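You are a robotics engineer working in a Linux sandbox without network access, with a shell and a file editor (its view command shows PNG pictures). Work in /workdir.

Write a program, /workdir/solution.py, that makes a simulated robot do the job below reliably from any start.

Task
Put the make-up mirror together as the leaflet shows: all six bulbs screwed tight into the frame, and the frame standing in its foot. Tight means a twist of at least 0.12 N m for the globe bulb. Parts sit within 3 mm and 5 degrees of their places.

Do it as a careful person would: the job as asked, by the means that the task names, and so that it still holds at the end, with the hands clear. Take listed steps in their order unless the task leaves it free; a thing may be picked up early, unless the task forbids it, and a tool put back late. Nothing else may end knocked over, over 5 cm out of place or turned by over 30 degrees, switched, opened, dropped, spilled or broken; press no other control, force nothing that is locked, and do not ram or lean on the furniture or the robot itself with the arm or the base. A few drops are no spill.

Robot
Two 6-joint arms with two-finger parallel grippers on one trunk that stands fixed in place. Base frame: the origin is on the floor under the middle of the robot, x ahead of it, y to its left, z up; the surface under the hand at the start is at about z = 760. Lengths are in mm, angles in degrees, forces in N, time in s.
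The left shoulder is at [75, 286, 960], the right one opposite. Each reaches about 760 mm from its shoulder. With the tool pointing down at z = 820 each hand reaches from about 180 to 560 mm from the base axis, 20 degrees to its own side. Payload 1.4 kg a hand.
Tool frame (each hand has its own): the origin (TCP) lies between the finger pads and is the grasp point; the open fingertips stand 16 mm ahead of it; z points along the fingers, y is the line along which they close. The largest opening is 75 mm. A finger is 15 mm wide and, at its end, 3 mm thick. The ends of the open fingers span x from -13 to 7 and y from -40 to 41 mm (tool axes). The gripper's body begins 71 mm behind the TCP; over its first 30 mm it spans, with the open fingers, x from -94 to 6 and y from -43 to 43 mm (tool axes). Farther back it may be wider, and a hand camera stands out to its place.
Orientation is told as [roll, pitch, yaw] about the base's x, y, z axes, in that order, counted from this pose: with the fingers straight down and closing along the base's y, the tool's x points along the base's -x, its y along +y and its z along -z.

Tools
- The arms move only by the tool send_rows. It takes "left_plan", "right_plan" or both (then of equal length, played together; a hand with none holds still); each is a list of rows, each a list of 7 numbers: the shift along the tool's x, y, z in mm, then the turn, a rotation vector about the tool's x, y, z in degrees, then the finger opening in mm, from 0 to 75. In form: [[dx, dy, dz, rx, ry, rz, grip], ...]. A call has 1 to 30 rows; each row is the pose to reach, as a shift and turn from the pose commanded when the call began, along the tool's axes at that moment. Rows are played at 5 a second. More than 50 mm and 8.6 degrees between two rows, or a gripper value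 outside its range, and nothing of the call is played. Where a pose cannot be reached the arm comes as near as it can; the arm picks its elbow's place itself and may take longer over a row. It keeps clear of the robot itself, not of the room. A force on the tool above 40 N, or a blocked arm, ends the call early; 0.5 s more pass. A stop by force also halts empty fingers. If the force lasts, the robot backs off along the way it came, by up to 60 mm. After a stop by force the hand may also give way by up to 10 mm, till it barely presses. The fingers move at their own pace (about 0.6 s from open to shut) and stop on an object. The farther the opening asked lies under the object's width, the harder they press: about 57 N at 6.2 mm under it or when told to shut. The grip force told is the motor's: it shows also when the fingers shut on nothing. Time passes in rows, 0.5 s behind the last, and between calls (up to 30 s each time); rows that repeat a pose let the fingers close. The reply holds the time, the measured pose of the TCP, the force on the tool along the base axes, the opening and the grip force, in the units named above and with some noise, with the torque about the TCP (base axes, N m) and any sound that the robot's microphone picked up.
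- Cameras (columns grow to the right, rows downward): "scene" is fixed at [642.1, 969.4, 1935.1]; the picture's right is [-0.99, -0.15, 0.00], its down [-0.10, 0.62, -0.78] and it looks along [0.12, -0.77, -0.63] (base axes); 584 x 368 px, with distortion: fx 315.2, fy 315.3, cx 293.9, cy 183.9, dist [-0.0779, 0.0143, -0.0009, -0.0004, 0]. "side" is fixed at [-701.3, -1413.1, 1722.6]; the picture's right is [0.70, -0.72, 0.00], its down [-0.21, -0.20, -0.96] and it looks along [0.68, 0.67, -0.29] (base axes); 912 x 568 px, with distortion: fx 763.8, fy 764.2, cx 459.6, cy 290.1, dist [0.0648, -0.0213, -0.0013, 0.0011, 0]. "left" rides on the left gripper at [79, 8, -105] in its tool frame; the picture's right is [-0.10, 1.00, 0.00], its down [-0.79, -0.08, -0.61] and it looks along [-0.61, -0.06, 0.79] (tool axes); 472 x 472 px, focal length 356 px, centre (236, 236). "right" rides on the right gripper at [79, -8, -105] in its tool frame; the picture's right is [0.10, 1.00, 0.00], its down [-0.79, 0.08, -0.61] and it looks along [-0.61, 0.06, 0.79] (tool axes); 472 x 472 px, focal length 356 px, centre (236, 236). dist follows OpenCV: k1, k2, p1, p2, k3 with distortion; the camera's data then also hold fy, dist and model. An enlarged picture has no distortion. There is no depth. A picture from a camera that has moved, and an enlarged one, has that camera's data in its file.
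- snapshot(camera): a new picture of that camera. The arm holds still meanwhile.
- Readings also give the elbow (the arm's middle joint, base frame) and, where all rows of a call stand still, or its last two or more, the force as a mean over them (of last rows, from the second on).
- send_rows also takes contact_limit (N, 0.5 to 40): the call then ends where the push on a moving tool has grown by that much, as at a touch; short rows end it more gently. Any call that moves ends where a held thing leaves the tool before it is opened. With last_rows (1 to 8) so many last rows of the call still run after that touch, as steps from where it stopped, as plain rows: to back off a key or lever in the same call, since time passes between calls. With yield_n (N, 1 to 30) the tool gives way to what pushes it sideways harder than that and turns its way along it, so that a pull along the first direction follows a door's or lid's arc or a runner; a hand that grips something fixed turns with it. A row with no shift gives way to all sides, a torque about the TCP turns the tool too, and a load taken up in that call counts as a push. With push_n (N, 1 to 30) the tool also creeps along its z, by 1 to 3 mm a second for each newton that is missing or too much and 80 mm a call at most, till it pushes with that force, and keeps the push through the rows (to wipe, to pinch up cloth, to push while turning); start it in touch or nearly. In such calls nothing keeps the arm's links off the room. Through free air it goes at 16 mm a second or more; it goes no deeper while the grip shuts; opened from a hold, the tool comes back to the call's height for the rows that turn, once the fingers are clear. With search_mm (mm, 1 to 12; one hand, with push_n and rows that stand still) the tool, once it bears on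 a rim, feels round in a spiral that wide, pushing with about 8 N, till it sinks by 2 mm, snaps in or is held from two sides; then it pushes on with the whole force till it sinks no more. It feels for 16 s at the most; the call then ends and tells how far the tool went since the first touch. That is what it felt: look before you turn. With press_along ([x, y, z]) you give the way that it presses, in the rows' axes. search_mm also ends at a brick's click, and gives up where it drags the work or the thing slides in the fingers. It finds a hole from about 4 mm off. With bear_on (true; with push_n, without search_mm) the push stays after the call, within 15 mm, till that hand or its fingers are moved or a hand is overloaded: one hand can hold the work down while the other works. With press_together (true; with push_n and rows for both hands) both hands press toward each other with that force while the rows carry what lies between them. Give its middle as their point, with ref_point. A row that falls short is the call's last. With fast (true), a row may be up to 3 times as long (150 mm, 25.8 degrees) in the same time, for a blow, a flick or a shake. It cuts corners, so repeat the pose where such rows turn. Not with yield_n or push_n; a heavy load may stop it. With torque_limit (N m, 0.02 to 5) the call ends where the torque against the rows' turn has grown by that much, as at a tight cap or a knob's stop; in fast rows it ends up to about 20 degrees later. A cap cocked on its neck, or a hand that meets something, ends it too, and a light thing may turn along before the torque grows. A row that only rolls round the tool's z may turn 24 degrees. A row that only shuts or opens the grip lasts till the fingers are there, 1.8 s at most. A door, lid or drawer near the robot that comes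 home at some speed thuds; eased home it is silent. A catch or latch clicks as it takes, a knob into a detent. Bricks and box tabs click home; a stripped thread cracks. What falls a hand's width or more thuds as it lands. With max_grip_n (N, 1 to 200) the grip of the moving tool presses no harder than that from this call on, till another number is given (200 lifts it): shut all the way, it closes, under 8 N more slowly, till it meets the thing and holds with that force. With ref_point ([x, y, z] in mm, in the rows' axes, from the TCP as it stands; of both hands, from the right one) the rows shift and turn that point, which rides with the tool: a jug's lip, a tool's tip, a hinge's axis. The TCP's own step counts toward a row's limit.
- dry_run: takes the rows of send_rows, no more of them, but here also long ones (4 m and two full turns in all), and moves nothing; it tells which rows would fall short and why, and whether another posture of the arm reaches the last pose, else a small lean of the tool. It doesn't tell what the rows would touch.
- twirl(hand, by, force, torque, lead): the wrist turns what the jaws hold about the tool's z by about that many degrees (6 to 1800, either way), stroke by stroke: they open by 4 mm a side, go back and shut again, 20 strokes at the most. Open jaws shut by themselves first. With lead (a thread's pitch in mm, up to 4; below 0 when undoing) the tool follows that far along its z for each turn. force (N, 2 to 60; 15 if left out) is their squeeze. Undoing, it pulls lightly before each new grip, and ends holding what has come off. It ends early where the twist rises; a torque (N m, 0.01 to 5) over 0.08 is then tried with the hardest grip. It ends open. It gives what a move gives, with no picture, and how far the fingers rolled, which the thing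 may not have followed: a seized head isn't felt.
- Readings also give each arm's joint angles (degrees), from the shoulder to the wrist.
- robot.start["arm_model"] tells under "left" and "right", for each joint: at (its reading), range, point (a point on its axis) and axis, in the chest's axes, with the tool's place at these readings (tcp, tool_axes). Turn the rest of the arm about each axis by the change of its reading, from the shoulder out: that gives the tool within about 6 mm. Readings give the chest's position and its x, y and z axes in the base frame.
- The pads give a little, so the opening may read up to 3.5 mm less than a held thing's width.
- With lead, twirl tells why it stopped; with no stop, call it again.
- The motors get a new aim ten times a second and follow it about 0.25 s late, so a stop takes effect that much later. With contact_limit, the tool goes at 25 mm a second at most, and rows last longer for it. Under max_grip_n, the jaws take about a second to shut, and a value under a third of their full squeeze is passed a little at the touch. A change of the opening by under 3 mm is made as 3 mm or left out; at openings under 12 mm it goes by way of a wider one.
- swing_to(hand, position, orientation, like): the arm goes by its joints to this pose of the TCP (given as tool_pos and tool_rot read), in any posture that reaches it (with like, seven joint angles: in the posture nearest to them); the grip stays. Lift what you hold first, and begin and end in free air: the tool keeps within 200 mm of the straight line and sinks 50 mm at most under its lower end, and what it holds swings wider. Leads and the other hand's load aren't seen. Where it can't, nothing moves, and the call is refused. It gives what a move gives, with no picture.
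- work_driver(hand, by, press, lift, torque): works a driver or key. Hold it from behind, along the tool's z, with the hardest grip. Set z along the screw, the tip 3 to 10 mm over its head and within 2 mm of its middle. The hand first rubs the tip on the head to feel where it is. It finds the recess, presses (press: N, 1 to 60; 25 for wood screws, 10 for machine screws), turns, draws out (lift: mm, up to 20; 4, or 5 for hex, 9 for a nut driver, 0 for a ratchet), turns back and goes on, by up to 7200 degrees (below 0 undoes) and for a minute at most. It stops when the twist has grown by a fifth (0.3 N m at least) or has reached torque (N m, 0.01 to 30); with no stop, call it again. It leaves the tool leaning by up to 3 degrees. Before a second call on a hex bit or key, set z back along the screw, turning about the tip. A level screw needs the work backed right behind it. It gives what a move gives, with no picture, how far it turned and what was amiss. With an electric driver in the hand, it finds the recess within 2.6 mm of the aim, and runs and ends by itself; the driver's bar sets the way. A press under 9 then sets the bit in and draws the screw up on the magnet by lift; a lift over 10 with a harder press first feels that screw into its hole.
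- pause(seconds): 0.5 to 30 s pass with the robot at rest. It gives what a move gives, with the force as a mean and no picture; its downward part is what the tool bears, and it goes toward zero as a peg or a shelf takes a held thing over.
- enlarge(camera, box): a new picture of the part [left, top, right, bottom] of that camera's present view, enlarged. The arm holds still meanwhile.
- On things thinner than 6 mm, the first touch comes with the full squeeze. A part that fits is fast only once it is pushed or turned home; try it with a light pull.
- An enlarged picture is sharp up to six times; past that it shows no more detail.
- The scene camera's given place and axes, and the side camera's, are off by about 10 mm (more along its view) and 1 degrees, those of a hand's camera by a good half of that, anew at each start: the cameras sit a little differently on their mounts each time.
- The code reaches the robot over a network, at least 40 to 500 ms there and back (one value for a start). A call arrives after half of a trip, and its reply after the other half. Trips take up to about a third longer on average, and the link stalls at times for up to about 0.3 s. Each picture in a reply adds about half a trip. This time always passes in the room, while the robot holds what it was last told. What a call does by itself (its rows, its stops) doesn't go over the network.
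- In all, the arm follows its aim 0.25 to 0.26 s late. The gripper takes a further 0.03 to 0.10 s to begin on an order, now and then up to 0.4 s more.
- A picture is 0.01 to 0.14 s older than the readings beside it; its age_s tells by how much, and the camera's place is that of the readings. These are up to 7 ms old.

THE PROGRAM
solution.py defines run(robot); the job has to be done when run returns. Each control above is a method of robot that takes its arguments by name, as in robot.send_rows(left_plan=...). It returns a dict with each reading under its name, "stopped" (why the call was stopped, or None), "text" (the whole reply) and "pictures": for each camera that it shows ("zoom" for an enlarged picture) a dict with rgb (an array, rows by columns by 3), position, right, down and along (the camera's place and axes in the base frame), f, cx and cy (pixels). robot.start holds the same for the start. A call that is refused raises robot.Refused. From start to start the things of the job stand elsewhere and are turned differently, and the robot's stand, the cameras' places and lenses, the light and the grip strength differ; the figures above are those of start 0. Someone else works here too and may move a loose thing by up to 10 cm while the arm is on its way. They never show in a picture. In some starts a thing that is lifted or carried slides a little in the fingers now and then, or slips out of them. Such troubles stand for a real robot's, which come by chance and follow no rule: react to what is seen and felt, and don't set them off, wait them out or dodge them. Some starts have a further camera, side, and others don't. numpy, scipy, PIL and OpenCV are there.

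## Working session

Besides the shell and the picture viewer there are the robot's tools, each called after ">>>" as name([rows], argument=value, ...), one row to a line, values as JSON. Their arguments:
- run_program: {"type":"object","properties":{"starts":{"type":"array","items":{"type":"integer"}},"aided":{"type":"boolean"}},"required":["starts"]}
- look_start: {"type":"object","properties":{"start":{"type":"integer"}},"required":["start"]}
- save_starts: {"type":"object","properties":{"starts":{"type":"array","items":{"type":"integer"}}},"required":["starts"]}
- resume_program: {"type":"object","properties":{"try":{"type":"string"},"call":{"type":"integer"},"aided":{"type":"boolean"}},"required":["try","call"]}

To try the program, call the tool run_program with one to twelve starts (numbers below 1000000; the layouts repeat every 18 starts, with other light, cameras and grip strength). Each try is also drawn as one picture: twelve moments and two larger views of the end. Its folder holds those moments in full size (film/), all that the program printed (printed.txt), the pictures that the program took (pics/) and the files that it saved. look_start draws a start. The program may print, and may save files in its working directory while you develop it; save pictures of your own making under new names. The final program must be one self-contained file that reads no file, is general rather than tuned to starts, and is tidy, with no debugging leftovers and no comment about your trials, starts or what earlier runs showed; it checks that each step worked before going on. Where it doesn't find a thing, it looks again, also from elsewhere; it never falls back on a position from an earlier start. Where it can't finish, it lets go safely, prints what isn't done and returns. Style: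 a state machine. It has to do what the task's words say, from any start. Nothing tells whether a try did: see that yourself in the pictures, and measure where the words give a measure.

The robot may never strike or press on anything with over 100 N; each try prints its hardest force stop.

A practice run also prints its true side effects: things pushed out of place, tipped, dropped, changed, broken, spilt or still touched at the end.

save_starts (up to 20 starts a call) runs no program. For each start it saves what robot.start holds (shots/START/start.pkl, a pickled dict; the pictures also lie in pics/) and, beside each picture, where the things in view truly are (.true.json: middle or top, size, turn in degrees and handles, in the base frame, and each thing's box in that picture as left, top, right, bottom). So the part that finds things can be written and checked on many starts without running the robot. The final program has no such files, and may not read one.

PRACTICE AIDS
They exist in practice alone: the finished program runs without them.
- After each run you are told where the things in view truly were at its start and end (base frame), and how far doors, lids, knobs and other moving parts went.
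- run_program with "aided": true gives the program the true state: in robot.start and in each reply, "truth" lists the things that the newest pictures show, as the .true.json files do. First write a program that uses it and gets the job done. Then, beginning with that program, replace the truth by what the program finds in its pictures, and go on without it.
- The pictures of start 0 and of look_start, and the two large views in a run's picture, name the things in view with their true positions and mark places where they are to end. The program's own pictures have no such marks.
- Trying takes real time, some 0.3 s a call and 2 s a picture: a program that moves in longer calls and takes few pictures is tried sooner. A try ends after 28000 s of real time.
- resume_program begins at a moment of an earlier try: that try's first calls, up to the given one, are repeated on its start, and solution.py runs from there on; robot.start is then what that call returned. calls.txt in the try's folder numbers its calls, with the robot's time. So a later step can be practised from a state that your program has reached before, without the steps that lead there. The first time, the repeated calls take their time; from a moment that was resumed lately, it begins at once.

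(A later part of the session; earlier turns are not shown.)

```bash
cd /workdir/dev; cat kin.py vis.py bulb.py
```

```text
import heapq
from copy import copy
from functools import cached_property, lru_cache
from itertools import product

import cv2
import numpy as np
from scipy.ndimage import map_coordinates
from scipy.spatial.distance import cdist
from scipy.spatial.transform import Rotation

X, Y, Z = np.eye(3)
DOWN = np.diag([-1.0, 1.0, -1.0])           # tool axes (columns) with the fingers straight down
SHOULDER = {'left': np.array([60.0, 300.0, 960.0]), 'right': np.array([60.0, -300.0, 960.0])}
JOINT_LOW = np.array([-148.0, -88.0, 2.0, -88.0, 2.0, -118.0])
JOINT_HIGH = np.array([173.0, 118.0, 175.0, 88.0, 178.0, 118.0])
JOINT_WEIGHT = np.array([1.0, 1.0, 0.8, 0.5, 0.4, 0.3])   # how far each joint swings the hand


def unit(v):
    v = np.asarray(v, float)
    return v / np.linalg.norm(v)


def rot(axis, degrees):
    return from_rotvec(unit(axis) * degrees)


def heading(azimuth, elevation):
    a, e = np.radians([azimuth, elevation])
    return np.array([np.cos(a) * np.cos(e), np.sin(a) * np.cos(e), np.sin(e)])


def bearing(v):
    """The azimuth and elevation of a direction."""
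    return np.degrees([np.arctan2(v[1], v[0]), np.arctan2(v[2], np.hypot(v[0], v[1]))])


def tilted(azimuth, tilt):
    """The tool's axes with the fingers raised from straight down by tilt, toward the azimuth."""
    return rot(Z, azimuth) @ rot(Y, -tilt) @ DOWN


def rotvec(R):
    return np.degrees(Rotation.from_matrix(R).as_rotvec())


def from_rotvec(v):
    return cv2.Rodrigues(np.radians(np.asarray(v, float)))[0]


def pose(R=None, p=None):
    T = np.eye(4)
    if R is not None:
        T[:3, :3] = R
    if p is not None:
        T[:3, 3] = p
    return T


def inv(T):
    return pose(T[:3, :3].T, -T[:3, :3].T @ T[:3, 3])


def nudge(x):
    """The pose for a small turn (degrees) and shift (mm), given as six numbers."""
    return pose(from_rotvec(x[:3]), x[3:])


def difference(A, B):
    """The turn and shift, in the outer axes, that take the pose B to A."""
    return np.concatenate([rotvec(A[:3, :3] @ B[:3, :3].T), A[:3, 3] - B[:3, 3]])


def moved(T, x):
    """The pose T turned about its own origin and shifted, in the outer axes."""
    return pose(from_rotvec(x[:3]) @ T[:3, :3], T[:3, 3] + x[3:])


def between(A, B, step, turn):
    """Poses on the straight way from A to B, no farther apart than step (mm) and turn (degrees)."""
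    d = difference(B, A)
    n = int(max(np.linalg.norm(d[3:]) / step, np.linalg.norm(d[:3]) / turn)) + 1
    return [moved(A, d * k / n) for k in range(1, n + 1)]


def apply(T, p):
    return np.asarray(p, float) @ T[:3, :3].T + T[:3, 3]


def shifted(T, v):
    return pose(T[:3, :3], T[:3, 3] + v)


def mirror_signs(hand):
    return np.array([-1, 1, 1, 1, -1, -1.0]) if hand == 'left' else np.ones(6)


def links(hand, q):
    """Frames of the six joints and of the tool for the joint readings q."""
    a = (np.asarray(q, float) - [0, 0, 90, 0, 90, 0]) * mirror_signs(hand)
    T, frames = pose(p=SHOULDER[hand]), []
    offsets = [(0, 0, 0), (20, 0, 0), (0, 0, 264), (245, 0, 60), (74, 0, 0), (0, 0, 0)]
    for offset, axis, angle in zip(offsets, (Z, Y, Y, Y, -Z, X), a):
        T = T @ pose(rot(axis, angle), offset)
        frames.append(T)
    frames.append(T @ pose(np.column_stack([-Z, Y, X]), (166.3, 0, -44)))
    return frames


def joints(hand, T):
    """Joint readings that give the tool pose T, or None where it is out of reach."""
    R = T[:3, :3]
    wrist = apply(T, (-44, 0, -166.3)) - SHOULDER[hand]
    yaw = np.arctan2(wrist[1], wrist[0])
    flat = rot(Z, -np.degrees(yaw))
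    z = flat @ R[:, 2]
    pitch = np.arctan2(-z[2], z[0])
    if pitch < -np.pi / 2:
        pitch += 2 * np.pi
    side = -np.arcsin(np.clip(z[1], -1, 1))
    r = np.hypot(wrist[0], wrist[1]) - 20 - 74 * np.cos(pitch)
    h = wrist[2] + 74 * np.sin(pitch)
    reach, fore = np.hypot(r, h), np.hypot(245, 60)
    c = (reach ** 2 - 264 ** 2 - fore ** 2) / (2 * 264 * fore)
    if abs(c) > 1:
        return None
    bend = np.arccos(c)
    q2 = np.arctan2(r, h) - np.arctan2(fore * np.sin(bend), 264 + fore * np.cos(bend))
    q3 = bend - np.arctan2(245, 60)
    x = (rot(Y, np.degrees(pitch)) @ rot(-Z, np.degrees(side))).T @ flat @ R[:, 0]
    roll = np.arctan2(x[1], -x[2])
    return np.degrees([yaw, q2, q3, pitch - q2 - q3, side, roll]) * mirror_signs(hand) + [0, 0, 90, 0, 90, 0]


def joint_margin(q):
    """Degrees left to the nearest joint limit; negative where a pose is out of reach."""
    return -99.0 if q is None else float(min((q - JOINT_LOW).min(), (JOINT_HIGH - q).min(), q[2] - 25))


# ---------------------------------------------------------------- pictures

def colour(name, rgb):
    """How pink, warm or light a colour is, scaled so that the kit's edges make a step of about 1."""
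    r, g, b = rgb[..., 0], rgb[..., 1], rgb[..., 2]
    total = r + g + b + 30
    if name == 'pink':
        return (r + b - 2 * g) / total / 0.15
    if name == 'warm':
        return (r - b) / total / 0.18
    return np.log(total) / 0.7


class View:
    """One picture; points are given in its camera's axes (right, down, along)."""

    def __init__(self, picture):
        self.rgb = cv2.GaussianBlur(np.asarray(picture['rgb'], np.float32), (0, 0), 0.7)
        self.f, self.c = float(picture['f']), np.array([picture['cx'], picture['cy']], float) - 0.5
        axes = np.column_stack([picture[k] for k in ('right', 'down', 'along')])
        self.told = pose(Rotation.from_matrix(axes).as_matrix(), picture['position'])
        self.size = np.array(self.rgb.shape[1::-1])
        self.hidden = np.zeros(self.rgb.shape[:2], np.uint8)

    def project(self, p):
        p = np.asarray(p, float)
        return p[..., :2] / np.maximum(p[..., 2:], 1.0) * self.f + self.c

    def ray(self, uv):
        uv = np.asarray(uv, float)
        d = np.concatenate([(uv - self.c) / self.f, np.ones(uv.shape[:-1] + (1,))], -1)
        return d / np.linalg.norm(d, axis=-1, keepdims=True)

    def sample(self, uv):
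        at = [uv[..., 1], uv[..., 0]]
        return np.stack([map_coordinates(self.rgb[..., k], at, order=1, mode='nearest') for k in range(3)], -1)

    def lookup(self, image, uv):
        ij = np.clip(np.round(uv).astype(int), 0, self.size - 1)
        return image[ij[..., 1], ij[..., 0]]

    def shows(self, uv):
        inside = ((uv > 3) & (uv < self.size - 4)).all(-1)
        return inside & (self.lookup(self.hidden, uv) == 0)

    @cached_property
    def slopes(self):
        """Products of the colour slopes across and down the picture, summed over the colours."""
        image = cv2.GaussianBlur(np.sqrt(self.rgb + 8), (0, 0), 1.0)
        du, dv = cv2.Sobel(image, cv2.CV_32F, 1, 0) / 8, cv2.Sobel(image, cv2.CV_32F, 0, 1) / 8
        return np.stack([(du * du).sum(-1), (du * dv).sum(-1), (dv * dv).sum(-1)], -1)

    @cached_property
    def detail(self):
        """From 0 to 1, how much the picture changes round each pixel."""
        energy = self.slopes[..., 0] + self.slopes[..., 2]
        return cv2.GaussianBlur(energy / (energy + 0.1), (0, 0), 1.0)

    def edginess(self, uv, n):
        """From 0 to 1, how clearly an edge with the normal n passes through each of these pixels."""
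        g = self.lookup(self.slopes, uv)
        across = g[..., 0] * n[..., 0] ** 2 + 2 * g[..., 1] * n[..., 0] * n[..., 1] + g[..., 2] * n[..., 1] ** 2
        total = g[..., 0] + g[..., 2]
        return np.maximum(4 * across - 3 * total, 0) / (total + 0.02)

    def hide(self, points):
        """Marks the convex hull of these points as covered by something else."""
        hull = cv2.convexHull(np.clip(self.project(points), -9000, 9000).astype(np.int32))
        cv2.fillConvexPoly(self.hidden, hull, 1)
        cv2.polylines(self.hidden, [hull], True, 1, 7)

    def behind(self, balls):
        """A copy of the view in which these balls (x, y, z, radius) cover what lies behind them."""
        view = copy(self)
        view.hidden = self.hidden.copy()
        for ball in balls[balls[:, 2] > 40]:
            cv2.circle(view.hidden, self.project(ball[:3]).astype(int).tolist(), int(self.f * (ball[3] + 2) / ball[2]) + 2, 1, -1)
        return view


# ---------------------------------------------------------------- edge models

class Edges:
    """Points on a thing's edges, with outward normal and tangent. Where the wall between a
    point and its twin at the back faces the camera, the twin makes the outline."""

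    def __init__(self, front, back, normal, tangent, channel, sign):
        self.front, self.back, self.normal, self.tangent = front, back, normal, tangent
        self.channel, self.sign = np.broadcast_to(channel, len(front)), np.broadcast_to(sign, len(front))

    def __add__(self, other):
        return Edges(*[np.concatenate([a, b]) for a, b in zip(vars(self).values(), vars(other).values())])

    def only(self, keep):
        return Edges(*[a[keep] for a in vars(self).values()])

    def seen_from(self, eye):
        wall = ((eye - self.front) * self.normal).sum(1) > 0
        return np.where(wall[:, None], self.back, self.front), self.normal, self.tangent


def prism(centre, half, radius, axis, front, back, channel, sign, step=4.0):
    """Edges of a rounded rectangle drawn out along an axis; sign tells whether the channel is
    higher (1) or lower (-1) inside it."""
    points, normals = [], []
    for k in range(4):
        n = np.array([np.cos(k * np.pi / 2), np.sin(k * np.pi / 2)])
        t = np.array([-n[1], n[0]])
        out, along = half[k % 2], half[1 - k % 2] - radius
        count = int(2 * along / step)
        for s in (np.arange(count) + 0.5) / max(count, 1) * 2 - 1:
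            points.append(n * out + t * s * along)
            normals.append(n)
        count = int(radius * np.pi / 2 / step + 0.5)
        for a in (np.arange(count) + 0.5) / max(count, 1) * np.pi / 2:
            m = n * np.cos(a) + t * np.sin(a)
            points.append(n * (out - radius) + t * along + m * radius)
            normals.append(m)
    points, normals = np.array(points) + centre, np.insert(normals, axis, 0, 1)
    return Edges(np.insert(points, axis, front, 1), np.insert(points, axis, back, 1), normals,
                 np.cross(np.eye(3)[axis], normals), channel, sign)


def image_edges(view, model, C):
    """The model's points in the camera's axes and in the picture, with their normals there."""
    points, normal, tangent = model.seen_from(inv(C)[:3, 3])
    P = apply(C, points)
    uv = view.project(P)
    t = view.project(P + 0.1 * tangent @ C[:3, :3].T) - uv
    n = np.column_stack([-t[:, 1], t[:, 0]]) / (np.linalg.norm(t, axis=1, keepdims=True) + 1e-12)
    n *= np.sign(((view.project(P + 0.1 * normal @ C[:3, :3].T) - uv) * n).sum(1))[:, None]
    return P, uv, n


def step_strength(model, inner, outer):
    """How well pairs of colours fit the inside and outside of the model's edges."""
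    strength = np.zeros(inner.shape[:-1])
    for name in set(model.channel):
        m = model.channel == name
        if name == 'any':
            strength[m] = np.linalg.norm(inner[m] - outer[m], axis=-1) / 90
        else:
            strength[m] = colour(name, inner[m]) - colour(name, outer[m])
    return strength * model.sign.reshape((-1,) + (1,) * (strength.ndim - 1))


def find_edges(view, model, uv, n, reach):
    """Offsets along the normals n to the nearest fitting edge, and which of them were found."""
    s = np.arange(-reach - 5, reach + 5.01, 0.5)
    profile = view.sample(uv[:, None] + n[:, None] * s[None, :, None])
    strength = step_strength(model, profile[:, 5:-15], profile[:, 15:-5])
    k = np.argmax(np.minimum(strength, 1.3 + 0.1 * strength) * (1 - 0.5 * (s[10:-10] / reach) ** 2), 1)
    i = np.arange(len(k))
    change = profile[i, k + 5] - profile[i, k + 15]
    window = (profile[i[:, None], k[:, None] + np.arange(4, 17)] * change[:, None]).sum(-1)
    slope = window[:, :-2] - window[:, 2:]
    j = np.clip(np.argmax(slope, 1), 1, 9)
    a, b, c = slope[i, j - 1], slope[i, j], slope[i, j + 1]
    offset = s[k + 5 + j] + 0.5 * np.clip(0.5 * (a - c) / np.minimum(a - 2 * b + c, -1e-6), -1, 1)
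    found = (strength[i, k] > 0.22) & (b >= a) & (b >= c) & view.shows(uv + n * offset[:, None])
    return offset, found


class Fit:
    """A model's pose C in the camera's axes; share of its visible edge points that the picture
    bears out, their count, and the covariance of turn (degrees) and shift (mm)."""

    def __init__(self, C, share, count, covariance):
        self.C, self.share, self.count, self.covariance = C, share, count, covariance


def refine(views, model, C, reaches=(10, 7, 5, 3, 2), spread=(8, 30), expected=None):
    """Fits the model's pose to the edges in pictures taken from one place."""
    expected = C if expected is None else expected
    prior = np.diag(1 / np.repeat(np.asarray(spread, float), 3) ** 2)
    for reach in reaches:
        rows, offsets, visible = [], [], 0
        for view in views:
            P, uv, n = image_edges(view, model, C)
            offset, found = find_edges(view, model, uv, n, reach)
            shown = view.shows(uv) & (P[:, 2] > 20)
            g = np.column_stack([n, -(n * P[:, :2]).sum(1) / P[:, 2]]) * view.f / P[:, 2:]
            rows.append(np.hstack([np.cross(P - C[:3, 3], g) * np.pi / 180, g])[found & shown])
            offsets.append(offset[found & shown])
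            visible += shown.sum()
        J, r = np.vstack(rows), np.concatenate(offsets)
        back = difference(expected, C)
        x = np.zeros(6)
        for scale in (1, 0.6, 0.4, 0.3, 0.3):
            w = 1 / (1 + ((r - J @ x) / (scale * reach)) ** 2) ** 2
            H = J.T @ (J * w[:, None]) + prior
            x = np.linalg.solve(H, J.T @ (w * r) + prior @ back)
        C = moved(C, x)
    count = int((abs(r - J @ x) < 1.2).sum())
    return Fit(C, count / max(visible, 1), count, np.linalg.inv(H))


def edge_score(view, model, C, shifts, gap=3):
    """How well the model's outline, moved by each of the shifts in the picture, meets edges."""
    _, uv, n = image_edges(view, model, C)
    score = np.zeros(len(shifts))
    for name in set(model.channel):
        m = model.channel == name
        image = cv2.GaussianBlur(colour(name, view.rgb), (0, 0), gap / 2)
        at = uv[m] + shifts[:, None]
        step = (view.lookup(image, at - gap * n[m]) - view.lookup(image, at + gap * n[m])) * model.sign[m]
        score += ((np.clip(step, -0.1, 0.5) - 0.1) * view.shows(at)).sum(1)
    return score


def spot(view, camera, model, T, reach, yaws):
    """The pose, slid from T over the table by up to reach and turned by one of the yaws, at which
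    the model's coloured outline best meets edges."""
    model = model.only(model.channel != 'light')
    model = model.only(np.arange(len(model.front)) % (len(model.front) // 60) == 0)
    image = cv2.GaussianBlur(colour(model.channel[0], view.rgb), (0, 0), 2.5)
    grid = np.arange(-reach, reach + 1, 5.0)
    slides = np.stack(np.meshgrid(grid, grid, 0), -1).reshape(-1, 3)
    best = []
    for yaw in yaws:
        turned = moved(T, np.array([0, 0, yaw, 0, 0, 0]))
        P, _, n = image_edges(view, model, inv(camera) @ turned)
        uv = view.project(P + (slides @ camera[:3, :3])[:, None])
        step = (view.lookup(image, uv - 6 * n) - view.lookup(image, uv + 6 * n)) * model.sign
        score = ((np.clip(step, -0.1, 0.6) - 0.15) * view.shows(uv)).sum(1)
        best.append((score.max(), shifted(turned, slides[score.argmax()])))
    return max(best, key=lambda b: b[0])[1]


def locate(view, model, C, pixels=45, rolls=(-6, -3, 0, 3, 6)):
    """Finds a model whose pose in the camera's axes is known roughly."""
    grid = np.arange(-pixels, pixels + 1, 3.0)
    shifts = np.stack(np.meshgrid(grid, grid), -1).reshape(-1, 2)
    sparse = model.only(np.arange(len(model.front)) % 2 == 0)
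    starts = []
    for roll in rolls:
        turned = pose(rot(C[:3, 3], roll)) @ C
        score = edge_score(view, sparse, turned, shifts)
        middle = np.clip(image_edges(view, sparse, turned)[1].mean(0), 0, view.size)
        swing = np.cross(view.ray(middle), view.ray(middle + shifts[score.argmax()]))
        starts.append((score.max(), pose(from_rotvec(np.degrees(swing))) @ turned))
    starts.sort(key=lambda s: -s[0])
    return max((refine([view], model, C0, expected=C) for _, C0 in starts[:2]), key=lambda fit: fit.count)


# ---------------------------------------------------------------- the kit

TABLE_Z, BOARD_Z = 760.0, 769.0
FOOT_HEIGHT = 32.0
FACE_X, MOUTH_X, TONGUE_END = -8.0, -21.0, -150.0
SOCKETS = [np.array([MOUTH_X, y, z]) for z in (-70.0, 0.0, 70.0) for y in (68.0, -68.0)]
GLOBE, CAP_END = 17.0, 34.0


def frame_edges():
    """The frame in its own axes: x into the sockets, z from the tongue to the top."""
    plate = prism((0, 0), (90, 105), 17, 0, -7.2, 7.2, 'pink', 1)
    tongue = prism((0, -135.5), (24.8, 15), 0, 0, -5.4, 5.4, 'pink', 1)
    edges = (plate.only((plate.normal[:, 2] > -0.5) | (abs(plate.front[:, 1]) > 36))
             + tongue.only(tongue.normal[:, 2] < 0.5)
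             + prism((0, 0), (47.5, 91.3), 0, 0, -8.7, -8.7, 'pink', -1))
    for _, y, z in SOCKETS:
        edges += prism((y, z), (11.1, 11.1), 11.1, 0, MOUTH_X, FACE_X, 'pink', -1)
        edges += prism((y, z), (6.6, 6.6), 6.6, 0, MOUTH_X, MOUTH_X, 'light', -1, step=3)
    return edges


def foot_edges():
    """The foot, with its origin under the middle of the slot, which runs along y."""
    return (prism((0, 0), (45, 70), 0, 2, FOOT_HEIGHT - 0.5, 0.5, 'pink', 1, step=3)
            + prism((0, 0), (6.4, 25.4), 0, 2, FOOT_HEIGHT - 1, FOOT_HEIGHT - 1, 'light', -1, step=2))


def tray_edges():
    edges = prism((0, 0), (64.1, 94.4), 0, 2, 18, 0, 'warm', -1)
    for x in (-35, 35):
        for y in (-65, 0, 65):
            edges += prism((x, y), (6.6, 6.6), 6.6, 2, 18, 18, 'light', -1, step=2.5)
    return edges


def finger_edges(opening):
    """The outline of both fingers' ends as the hand's camera sees it, in the tool's axes."""
    corners = np.array([[-43.2, 1.5, -26], [-8.2, -0.2, 14.4], [3.5, 0.4, 17], [5, 2.6, 16.3], [4.9, 7.6, -11]])
    outward = np.array([[-0.5, -1, 0.5], [0, -1, 0.3], [0.5, 0, 1], [0.2, 1, 0.2]])
    points, normals, tangents = [], [], []
    for side in ([1, 1, 1], [1, -1, 1]):
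        for a, b, n, count in zip(corners, corners[1:], outward, (24, 6, 3, 18)):
            for t in np.arange(1, count + 1) / (count + 1):
                points.append((a + (b - a) * t + [0, opening / 2, 0]) * side)
                normals.append(n * side)
                tangents.append(unit(b - a) * side)
    return Edges(np.array(points), np.array(points), np.array(normals), np.array(tangents), 'light', -1)


FRAME, FOOT, TRAY = frame_edges(), foot_edges(), tray_edges()
MODELS = {'frame': FRAME, 'foot': FOOT, 'tray': TRAY}


def fit_fingers(view, opening, C):
    """The tool's true pose in the camera's axes, from the fingers in the picture; C is the told one."""
    model = finger_edges(opening)
    grid = np.arange(-36, 36.1, 2.0)
    shifts = np.stack(np.meshgrid(grid, grid), -1).reshape(-1, 2)
    starts = []
    for depth in range(104, 162, 2):
        trial = pose(C[:3, :3], (0, 0, depth))
        score = edge_score(view, model, trial, shifts, gap=2)
        shift = shifts[score.argmax()] * trial[2, 3] / view.f
        starts.append((score.max(), pose(p=(*shift, 0)) @ trial))
    return refine([view], model, max(starts, key=lambda s: s[0])[1], (5, 4, 3, 2, 2), (0.4, 30), C)


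# ---------------------------------------------------------------- bulbs

NECK, NECK_END, CAP, THREAD_END = 9.4, 22.0, 6.3, 31.0
THREAD = np.array([r * heading(a, 0) + s * Z for r, s in ((6.4, 24), (6.4, 27), (6.4, 30), (3, 34)) for a in range(0, 360, 45)])


def bulb_radius(s):
    """The bulb's radius at a distance s from the globe's middle toward the cap."""
    stem = np.interp(s, [0, NECK_END, NECK_END + 0.01, THREAD_END, CAP_END, CAP_END + 0.01],
                     [NECK, NECK, CAP, CAP, 2.5, 0], left=0)
    return np.maximum(np.sqrt(np.maximum(GLOBE ** 2 - s ** 2, 0)), stem)


def past_bulb(points, rays, along):
    """Which of the rays, followed so far from these points, stay outside a bulb."""
    probe = points[:, None] + rays[:, None] * along[:, None]
    return (np.hypot(probe[..., 0], probe[..., 1]) >= bulb_radius(probe[..., 2])).all(1)


def bulb_outline(eye):
    """The outline of a bulb, its z toward the cap, as it is seen from eye."""
    def ring(axis, count):
        u = unit(np.cross(axis, eye + [0.01, 0.02, 0] + 9 * np.roll(axis, 1)))
        a = np.arange(count)[:, None] * 2 * np.pi / count
        return np.cos(a) * u + np.sin(a) * np.cross(axis, u)

    distance, across = np.linalg.norm(eye), max(np.hypot(*eye[:2]), 2 * NECK)
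    toward, k = unit([*eye[:2] + 1e-6, 0]), GLOBE / np.linalg.norm(eye)
    n = ring(eye / distance, 48) * np.sqrt(1 - k * k) + k * eye / distance
    parts = [(GLOBE * n, n, np.cross(n, eye))]
    for radius, along in ((NECK, np.arange(15.5, 21, 1.0)), (CAP, np.arange(22.5, 31, 1.2))):
        for side in (1, -1):
            n = toward * radius / across + np.cross(Z, toward) * side * np.sqrt(1 - (radius / across) ** 2)
            parts.append((radius * n + np.outer(along, Z), np.tile(n, (len(along), 1)), np.tile(Z, (len(along), 1))))
    for radius, s, count in ((NECK, NECK_END, 28), (CAP, THREAD_END, 18)):
        n = ring(Z, count)
        parts.append((radius * n + s * Z, n + Z, np.cross(Z, n)))
    points, outward, tangents = (np.vstack(a) for a in zip(*parts))
    rays = (points - eye) / np.linalg.norm(points - eye, axis=1, keepdims=True)
    normals = np.cross(rays, tangents)
    normals *= (np.sign((normals * outward).sum(1)) / (np.linalg.norm(normals, axis=1) + 1e-9))[:, None]
    free = past_bulb(points + 0.5 * normals, rays, np.arange(-45, 45, 0.8))
    tangents = tangents / np.linalg.norm(tangents, axis=1, keepdims=True)
    return Edges(points, points, normals, tangents, 'any', 1).only(free)


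def bulb_pose(middle, axis):
    """A pose with its origin in the globe's middle, its z toward the cap and its y level."""
    side = unit(np.cross(Z, unit(axis)) + 1e-9 * Y)
    return pose(np.column_stack([np.cross(side, unit(axis)), side, unit(axis)]), middle)


def fit_bulb(sights, T, reaches=(8, 5, 3, 2), spread=(30, 30, 30, 30), expected=None):
    """Fits a bulb's pose to pairs of a picture and its camera's pose. spread is how far its axis
    (degrees) and its middle's x, y and z (mm) may lie from the expected ones."""
    expected = T if expected is None else expected
    prior = np.diag(1 / np.array([spread[0]] * 2 + list(spread), float) ** 2)
    for reach in reaches:
        rows, offsets, stem, visible = [], [], [], []
        for view, camera in sights:
            model = bulb_outline(apply(inv(T), camera[:3, 3]))
            C = inv(camera) @ T
            P, uv, n = image_edges(view, model, C)
            offset, found = find_edges(view, model, uv, n, reach)
            shown = view.shows(uv)
            g = (np.column_stack([n, -(n * P[:, :2]).sum(1) / P[:, 2]]) * view.f / P[:, 2:]) @ camera[:3, :3].T
            lever = np.outer(model.front[:, 2] * (model.front[:, 2] > 15.2), T[:3, 2])
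            rows.append(np.hstack([np.radians(np.cross(lever, g)), g])[found & shown])
            offsets.append(offset[found & shown])
            stem.append(lever.any(1)[found & shown])
            visible.append(lever.any(1)[shown])
        J, r, stem, visible = np.vstack(rows), *map(np.concatenate, (offsets, stem, visible))
        back = np.concatenate([np.degrees(np.cross(T[:3, 2], expected[:3, 2])), expected[:3, 3] - T[:3, 3]])
        x = np.zeros(6)
        for scale in (1, 0.6, 0.4, 0.3, 0.3):
            w = 1 / (1 + ((r - J @ x) / (scale * reach)) ** 2) ** 2
            x = np.linalg.solve(J.T @ (J * w[:, None]) + prior, J.T @ (w * r) + prior @ back)
        T = moved(T, x)
    good = abs(r - J @ x) < 1.0
    return T, (good & ~stem).sum() / max((~visible).sum(), 16), (good & stem).sum() / max(visible.sum(), 10)


def roundness(view, middles, count=32):
    """How well the outlines of globes at these places, in the camera's axes, meet edges."""
    distance = np.linalg.norm(middles, axis=1)[:, None, None]
    toward = middles[:, None] / distance
    side = np.cross(toward, Y)
    side /= np.linalg.norm(side, axis=-1, keepdims=True)
    a = np.arange(count)[:, None] * 2 * np.pi / count
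    rim = (np.cos(a) * side + np.sin(a) * np.cross(toward, side)) * GLOBE / np.sqrt(1 - (GLOBE / distance) ** 2)
    uv = view.project(middles[:, None] + rim)
    t = np.roll(uv, -1, 1) - np.roll(uv, 1, 1)
    n = t[..., ::-1] * [1, -1] / (np.linalg.norm(t, axis=-1, keepdims=True) + 1e-9)
    shown = view.shows(uv)
    return (view.edginess(uv, n) * shown).sum(1) / np.maximum(shown.sum(1), 0.6 * count)


def find_globe(view, near, across, deep):
    """The middle of the globe within so many mm of a point in the camera's axes, or None."""
    axes = bulb_pose(near, near)[:3, :3]
    for half, count in ((across, int(across * view.f / near[2]) + 3), (near[2] / view.f * 2, 9)):
        s = np.linspace(-half, half, count)
        middles = near + np.stack(np.meshgrid(s, s, np.linspace(-deep, deep, 7)), -1).reshape(-1, 3) @ axes.T
        score = roundness(view, middles)
        near, deep = middles[score.argmax()], deep / 3
    if score.max() < 0.5:
        return None
    return fit_bulb([(view, pose())], bulb_pose(near, near), (2, 2, 1.5), (0.1, 3, 3, 3))[0][:3, 3]


def spot_globes(view, camera, height, allowed):
    """Places at about this height, where allowed, that look like white globes; the roundest first."""
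    uv = np.stack(np.meshgrid(*[np.arange(8, n - 8, 2.0) for n in view.size]), -1).reshape(-1, 2)
    rays = view.ray(uv)
    reach = (height - camera[2, 3]) / np.minimum(rays @ camera[2, :3], -0.01)
    middles = rays * reach[:, None]
    rgb = view.lookup(cv2.GaussianBlur(view.rgb, (0, 0), 4), uv)
    pale = (rgb.min(1) > 0.7 * rgb.max(1)) & (rgb.max(1) > 50)
    middles = middles[pale & view.shows(uv) & (reach < 520) & allowed(apply(camera, middles))]
    score = np.max([roundness(view, middles * k, 24) for k in (0.95, 1.0, 1.06)], 0) if len(middles) else np.zeros(0)
    places = []
    while score.max(initial=0) > 0.38:
        best = middles[score.argmax()]
        score[np.linalg.norm(middles - best, axis=1) < 20] = 0
        if find_globe(view, best, 3, 0.08 * np.linalg.norm(best)) is not None:
            places.append(apply(camera, best))
    return places


def crossing(cameras, middles):
    """The point that the cameras see at these places; their directions count more than the distances."""
    points = [apply(camera, middle) for camera, middle in zip(cameras, middles)]
    rays = [unit(point - camera[:3, 3]) for camera, point in zip(cameras, points)]
    weights = [np.eye(3) - 0.9 * np.outer(ray, ray) for ray in rays]
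    return np.linalg.solve(sum(weights), sum(w @ point for w, point in zip(weights, points)))


def stem_score(sights, T, slack):
    """How well a bulb's outline meets edges, allowing its axis to be so many degrees off, and its
    thread a place of much detail."""
    total = 0.0
    for view, camera in sights:
        C, eye = inv(camera) @ T, apply(inv(T), camera[:3, 3])
        outline = bulb_outline(eye)
        P, uv, n = image_edges(view, outline, C)
        reach = view.f / P[:, 2:] * (0.5 + np.radians(slack) * outline.front[:, 2:] * (outline.front[:, 2:] > 15))
        near = np.max([view.edginess(uv + k * reach * n, n) for k in (-1, -0.5, 0, 0.5, 1)], 0)
        total += ((near - 0.4) * view.shows(uv)).sum()
        uv = view.project(apply(C, THREAD[past_bulb(THREAD, unit(eye)[None], np.arange(1.5, 40))]))
        total += ((view.lookup(view.detail, uv) - 0.5) * view.shows(uv)).sum()
    return total


def find_stem(sights, middle, axes):
    """The pose of the bulb with its globe here and about one of these axes that fits the pictures best."""
    rough = sorted((bulb_pose(middle, axis) for axis in axes), key=lambda T: stem_score(sights, T, 4))[-6:]
    fits = [fit_bulb(sights, T, (5, 3, 2, 2), (6, 0.3, 0.3, 0.3))[0] for T in rough]
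    return bulb_pose(middle, max(fits, key=lambda T: stem_score(sights, T, 0))[:3, 2])


def axis_plane(view, camera, near):
    """The normal of the plane through the camera and the axis of the bulb that is near this pose."""
    sight = unit(near[:3, 3] - camera[:3, 3])
    starts = [moved(near, np.append(turn * sight, (0, 0, 0))) for turn in (0, -8, 8, -16, 16)]
    fits = [fit_bulb([(view, camera)], T, (20, 12, 8, 5, 3, 2), (8, 3, 3, 3)) for T in starts]
    T, _, stem = max(fits, key=lambda fit: fit[1] + 3 * fit[2])
    return unit(np.cross(T[:3, 2], T[:3, 3] - camera[:3, 3])) * (stem > 0.25)


ALL_AXES = np.array([heading(azimuth, elevation) for elevation in (-38, -19, 0, 18, 36, 54, 72, 89)
                     for azimuth in np.arange(0, 360, 8 / np.cos(np.radians(elevation)))])
```

```bash
cd /workdir/dev; cat space.py world.py arm.py
```

```text
# ---------------------------------------------------------------- clearance

FINGER = np.array([[-8, 0, 16], [5, 0, 17], [5, 3, 17], [6, 8, -11],
                   [6, 0, -71], [-94, 0, -71], [6, 32, -60], [-94, 8, -71.0]])


@lru_cache
def hand_balls(opening):
    """Balls (x, y, z, radius) that cover the gripper and its camera, in the tool's axes."""
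    finger = np.vstack([np.linspace(FINGER[a], FINGER[b], n) for a, b, n in ((0, 5, 12), (2, 3, 4), (3, 6, 5), (0, 6, 6))])
    finger = np.column_stack([finger + [0, opening / 2, 0], np.full(len(finger), 2.0)])
    body = [[x, y, -86, 19] for x in (-80, -44, -8) for y in (-42, -14, 14, 42)]
    rest = [[-44, 0, -125, 38], [-44, 0, -166, 48], [20, 0, -108, 12], [50, 0, -110, 12], [85, 0, -113, 30]]
    return np.vstack([finger, finger * [1, -1, 1, 1], body, rest])


BULB_BALLS = np.array([[0, 0, 0, GLOBE], [0, 0, 17, NECK], [0, 0, 28, 7]])
FRAME_BALLS = np.array([[-4, y, z, 17] for y in range(-75, 76, 25) for z in range(-90, 91, 30)]
                       + [[0, y, z, 8] for y in (-18, 0, 18) for z in (-115, -130, -143)], float)
SHAPES = {'bulb': BULB_BALLS, 'frame': FRAME_BALLS}


def placed(T, balls):
    return np.column_stack([apply(T, balls[:, :3]), balls[:, 3]])


def fitted_balls(sockets):
    """Balls that cover the bulbs in these sockets, in the frame's axes."""
    return np.array([ball for k in sockets for ball in placed(bulb_pose(SOCKETS[k] - 24 * X, X), BULB_BALLS)]).reshape(-1, 4)


def limb_balls(hand, q):
    """Balls that cover the upper arm and forearm, in the base frame."""
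    shoulder, elbow, wrist = (T[:3, 3] for T in links(hand, q)[1:4])
    centres = np.vstack([np.linspace(shoulder, elbow, 5), np.linspace(elbow, wrist, 6)])
    return np.column_stack([centres, np.full(len(centres), 45.0)])


class Box:
    def __init__(self, T, low, high):
        self.inverse, self.middle, self.half = inv(T), np.add(low, high) / 2, np.subtract(high, low) / 2

    def gap(self, balls):
        d = abs(apply(self.inverse, balls[:, :3]) - self.middle) - self.half
        return (np.linalg.norm(np.maximum(d, 0), axis=1) + np.minimum(d.max(1), 0) - balls[:, 3]).min()


class Balls:
    def __init__(self, balls, margin=0.0):
        self.balls = balls + [0, 0, 0, margin]

    def gap(self, balls):
        return (cdist(balls[:, :3], self.balls[:, :3]) - balls[:, 3:] - self.balls[:, 3]).min()


def shortest_route(nodes, passable):
    """The shortest chain from the first to the last of these joint readings whose links are passable."""
    cost = cdist(nodes * JOINT_WEIGHT, nodes * JOINT_WEIGHT) + 10
    queue, reached = [(0.0, 0.0, [0])], set()
    while queue:
        _, spent, chain = heapq.heappop(queue)
        i = chain[-1]
        if i in reached or (i and not passable(nodes[chain[-2]], nodes[i])):
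            continue
        if i == len(nodes) - 1:
            return nodes[chain[1:]]
        reached.add(i)
        for j in set(range(len(nodes))) - reached:
            heapq.heappush(queue, (spent + cost[i, j] + cost[j, -1], spent + cost[i, j], chain + [j]))
    return None


# ---------------------------------------------------------------- where things are

class World:
    """A Kalman filter over the errors of both arms' readings and the poses of the landmarks."""

    ARM_SPREAD = np.repeat([2.5, 2.5, 1.0, 8.0, 0.6, 0.8], 3)   # joints, shoulder turn and shift, tool turn and shift
    ARMS = {'left': slice(0, 18), 'right': slice(18, 36)}
    MARKS = {'foot': slice(36, 42), 'frame': slice(42, 48), 'tray': slice(48, 54)}

    def __init__(self):
        self.x = np.zeros(54)
        self.P = np.diag(np.concatenate([self.ARM_SPREAD, self.ARM_SPREAD, np.ones(18)]) ** 2)
        self.nominal = {}

    def _errors(self, hand, x):
        a = (self.x if x is None else x)[self.ARMS[hand]]
        return a[:6], pose(p=SHOULDER[hand]) @ nudge(a[6:12]) @ pose(p=-SHOULDER[hand]), nudge(a[12:])

    def tool(self, hand, q, x=None):
        """The true pose of the tool at the joint readings q."""
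        offsets, base, tip = self._errors(hand, x)
        return base @ links(hand, q + offsets)[-1] @ tip

    def readings(self, hand, T):
        """The joint readings at which the tool truly has the pose T, or None."""
        offsets, base, tip = self._errors(hand, None)
        q = joints(hand, inv(base) @ T @ inv(tip))
        return None if q is None else q - offsets

    def place(self, name, T, spread):
        """Starts a landmark anew at about this pose."""
        s = self.MARKS[name]
        self.nominal[name], self.x[s], self.P[s], self.P[:, s] = T, 0, 0, 0
        self.P[s, s] = np.diag(np.square(spread))

    def loosen(self, name, spread):
        """Allows that a landmark has moved by about so much."""
        s = self.MARKS[name]
        self.P[s, s] += np.diag(np.square(spread))

    def drift(self, hand, degrees):
        """Allows that an arm's errors have changed with its posture."""
        joint = np.r_[self.ARMS[hand]][:6]
        self.P[joint, joint] += degrees ** 2

    def mark(self, name, x=None):
        return moved(self.nominal[name], (self.x if x is None else x)[self.MARKS[name]])

    def observe(self, hand, q, eye, name, fit, gate=6.0):
        """Takes in a landmark's pose as a hand camera saw it, unless it is more than gate
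        standard deviations off; returns that distance."""
        def miss(x):
            return difference(fit.C, eye @ inv(self.tool(hand, q, x)) @ self.mark(name, x))

        lever = np.eye(6)
        lever[3:, :3] = np.radians(np.cross(np.eye(3), fit.C[:3, 3] - eye[:3, 3]).T)
        noise = 2 * fit.covariance + lever @ np.diag(np.repeat([0.12, 0.4], 3) ** 2) @ lever.T
        x = self.x
        for _ in range(3):
            r, H = miss(x), np.zeros((6, len(x)))
            for i in np.r_[self.ARMS[hand], self.MARKS[name]]:
                H[:, i] = (r - miss(x + 0.01 * np.eye(len(x))[i])) / 0.01
            r = r + H @ (x - self.x)
            weight = np.linalg.inv(H @ self.P @ H.T + noise)
            gain = self.P @ H.T @ weight
            x = self.x + gain @ r
        distance = float(np.sqrt(r @ weight @ r))
        if distance < gate:
            self.x, self.P = x, self.P - gain @ H @ self.P
            self.P = (self.P + self.P.T) / 2
        return distance


# ---------------------------------------------------------------- the arms

FRICTION_LAG = np.array([0.2, 0.5, 0.33, 0.25, 0.25, 0.27])   # degrees by which a moving joint trails its aim
JOINT_PLAY = np.array([0.25, 0.2, 0.25, 0.45, 0.45, 0.5])    # a move this long takes up half of that
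CAMERA_PLACE, CAMERA_PITCH = np.array([79.0, 0.0, -105.0]), 37.7
CLEARANCE = 20.0
ARM_GAP = 36.0                                               # the robot keeps its arms this far apart


class Trouble(Exception):
    """A step did not come off."""


class Link:
    """The robot's controls, and the newest readings."""

    def __init__(self, robot):
        self.robot, self.now = robot, dict(robot.start)

    def call(self, name, **arguments):
        try:
            reply = getattr(self.robot, name)(**arguments)
        except self.robot.Refused as refusal:
            raise Trouble(f'{name} was refused: {refusal}') from None
        self.now.update(reply)
        return reply


class Arm:
    """One arm with its hand camera. Poses are true ones: the errors of the readings and the
    joints' friction are made up for."""

    def __init__(self, link, world, hand):
        self.link, self.world, self.hand = link, world, hand
        self.grip = 75.0                     # the opening last commanded
        self.holds, self.held = None, None   # what the hand holds, and its pose in the tool's axes
        self.eye = None                      # the tool's pose in the camera's axes
        self.forget_aim()

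    def forget_aim(self):
        self.aim = self.goal = self.q        # the joint angles last commanded, and those meant
        self.sag = np.zeros(6)
        self.way = np.zeros(6)               # the way in which each joint was last driven

    def reading(self, name):
        return self.link.now[f'{self.hand}_{name}']

    @property
    def told(self):
        return pose(Rotation.from_euler('xyz', self.reading('tool_rot'), degrees=True).as_matrix() @ DOWN,
                    self.reading('tool_pos'))

    @property
    def q(self):
        q = joints(self.hand, self.told)
        return np.delete(self.reading('joint angles'), 2) if q is None else q

    @property
    def tool(self):
        return self.world.tool(self.hand, self.q)

    @property
    def camera(self):
        return self.tool @ inv(self.eye)

    @property
    def opening(self):
        return self.reading('opening')

    @property
    def load(self):
        """Balls that cover what the hand holds, in the tool's axes."""
        return placed(self.held, SHAPES[self.holds]) if self.holds else np.zeros((0, 4))

    def azimuth_to(self, point):
        return bearing(point - SHOULDER[self.hand])[0]

    def margin(self, T):
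        return joint_margin(self.world.readings(self.hand, T))

    def solve(self, T):
        q = self.world.readings(self.hand, T)
        if joint_margin(q) < -1:
            raise Trouble(f'the {self.hand} hand cannot reach {T[:3, 3].round()}')
        return q

    def balls(self, q, opening=None):
        hand = np.vstack([hand_balls(round(self.opening if opening is None else opening)), self.load])
        return np.vstack([placed(self.world.tool(self.hand, q), hand), limb_balls(self.hand, q)])

    def gaps(self, q, solids, opening=None):
        balls = self.balls(q, opening)
        return np.array([solid.gap(balls) for solid in solids])

    def room(self, T, solids, opening=None, margin=5.0):
        """The least gap to the solids at the pose T; negative where the pose is out of easy reach."""
        q = self.world.readings(self.hand, T)
        return self.gaps(q, solids, opening).min() if joint_margin(q) > margin else -99.0

    def play(self, aims, grip=None, **options):
        """Commands these joint angles, a row each; raises Trouble where the arm is stopped."""
        self.grip = self.grip if grip is None else float(grip)
        for i in range(0, len(aims), 30):
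            origin = inv(links(self.hand, self.aim)[-1])
            steps = [origin @ links(self.hand, q)[-1] for q in aims[i:i + 30]]
            plan = [[*map(float, S[:3, 3]), *map(float, rotvec(S[:3, :3])), self.grip] for S in steps]
            reply = self.link.call('send_rows', **{f'{self.hand}_plan': plan}, **options)
            self.aim = aims[i:i + 30][-1]
            if reply['stopped']:
                self.forget_aim()
                raise Trouble(reply['stopped'])
            if 'short by' in reply['text']:
                self.relax()
                if len(aims) > 1:
                    raise Trouble(f'the {self.hand} arm fell short')

    def relax(self):
        """Makes the present pose the commanded one."""
        self.forget_aim()
        self.link.call('swing_to', hand=self.hand, position=self.reading('tool_pos'), orientation=self.reading('tool_rot'))

    def follow(self, path, hold=3, touching=False, **options):
        """Runs through these joint readings, each aim ahead by its joint's friction. In free air
        the arm's present sag is made up for; while touching, the sag found before stays."""
        if not touching:
            self.goal, self.sag = self.q, self.aim - self.q - self.way * FRICTION_LAG
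        aims = []
        for q in path:
            self.way = np.clip(self.way + (q - self.goal) / JOINT_PLAY, -1, 1)
            self.goal = q
            aims.append(q + self.sag + self.way * FRICTION_LAG)
        self.play(aims + aims[-1:] * hold, **options)

    def through(self, poses, step=30.0, turn=6.0, touching=False, **options):
        """Moves the TCP along straight lines through these poses."""
        corners = [self.world.tool(self.hand, self.goal if touching else self.q), *poses]
        path = [self.solve(T) for A, B in zip(corners, corners[1:]) for T in between(A, B, step, turn)]
        self.follow(path, touching=touching, **options)

    def line(self, T, step=30.0, turn=6.0, **options):
        self.through([T], step, turn, **options)

    def evenly(self, a, b, step, turn):
        """Joint readings from a to b, with all joints turning evenly."""
        poses = [links(self.hand, q)[-1] for q in np.linspace(a, b, 7)]
        d = np.array([difference(A, B) for A, B in zip(poses[1:], poses)])
        n = int(6.3 * max(np.linalg.norm(d[:, 3:], axis=1).max() / step, np.linalg.norm(d[:, :3], axis=1).max() / turn)) + 1
        return list(np.linspace(a, b, n + 1)[1:])

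    def travel(self, T, solids, step=32.0, turn=6.5):
        """Moves to the pose T by a way that keeps clear of the solids."""
        a, b = self.q, self.solve(T)
        need = np.minimum(CLEARANCE, np.minimum(self.gaps(a, solids), self.gaps(b, solids)) - 3)

        def clear(q):
            return (self.gaps(q, solids) >= need).all()

        def passable(p, q):
            return all(map(clear, self.evenly(p, q, 14, 5)))

        route = [b]
        if not passable(a, b):
            ends = [links(self.hand, q)[-1] for q in np.linspace(a, b, 5)]
            asides = product(ends, (0, -60, -140), (0, 60, 140, 240))
            stops = [joints(self.hand, shifted(E, (back, 0, up))) for E, back, up in asides if back or up]
            route = shortest_route(np.array([a, *[q for q in stops if joint_margin(q) > 4 and clear(q)], b]), passable)
            if route is None:
                raise Trouble(f'the {self.hand} arm finds no free way')
        self.follow([q for p, r in zip([a, *route], route) for q in self.evenly(p, r, step, turn)])
        self.world.drift(self.hand, 0.15)

    def settle(self, T, point=(0, 0, 0), within=0.8, tries=5):
        """Corrects until a point of the tool is where the pose T puts it."""
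        for _ in range(tries):
            if (np.linalg.norm(apply(T, point) - apply(self.tool, point)) < within
                    and np.linalg.norm(difference(T, self.tool)[:3]) < 1.5):
                return
            self.follow(list(self.q + np.outer((0.25, 0.5, 0.7), self.solve(T) - self.q)), hold=2)

    def shut(self, force):
        self.play([self.aim], 0, max_grip_n=force)

    def open(self, opening):
        self.holds = None
        self.play([self.aim], opening)
        self.relax()

    def viewpoints(self, target, azimuth, elevation, distance):
        """Tool poses from which the camera shows the target clear of the fingers, those that are
        nearest to the wished line of sight first."""
        level = np.cos(np.radians(elevation))
        changes = sorted(product(range(-60, 61, 10), range(-32, 33, 8), (1, 1.15, 0.85, 1.35), range(-50, 51, 25)),
                         key=lambda c: (c[0] * (0.2 + level)) ** 2 + c[1] ** 2 + (90 * c[2] - 90) ** 2 + (0.4 * c[3]) ** 2)
        for turn, rise, stretch, spin in changes:
            sight = heading(azimuth + turn, elevation + rise)
            R = rot(sight, spin) @ tilted(azimuth + turn, 90 + elevation + rise - CAMERA_PITCH + 19.5)
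            yield pose(R, target - sight * distance * stretch - R @ CAMERA_PLACE)

    def view(self):
        view = View(self.link.call('snapshot', camera=self.hand)['pictures'][self.hand])
        if self.eye is None:
            self.eye = fit_fingers(view, self.opening, inv(view.told) @ self.told).C
        self.hide_hand(view, self.eye)
        return view

    def zoom(self, view, point, size):
        """An enlarged picture of a square, size mm wide, round a point that the view shows."""
        P = apply(inv(self.camera), point)
        half = int(np.clip(view.f * size / P[2] / 2, 40, 200))
        middle = np.clip(view.project(P), half, view.size - half).astype(int)
        box = [int(edge) for edge in (*(middle - half), *(middle + half))]
        enlarged = View(self.link.call('enlarge', camera=self.hand, box=box)['pictures']['zoom'])
        self.hide_hand(enlarged, self.eye)
        return enlarged

    def hide_hand(self, view, C, sides=(1, -1)):
        """Marks where this hand, at the pose C in a camera's axes, covers that camera's picture."""
        for side in sides:
            finger = (FINGER + [0, self.opening / 2, 0]) * [1, side, 1]
            view.hide(apply(C, finger[:6]))
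            view.hide(apply(C, finger[[0, 3, 4, 5, 6, 7]]))
        view.hide(apply(C, [[x, y, z] for x in (-94, 4) for y in (-70, 70) for z in (-62, -75)]))
```

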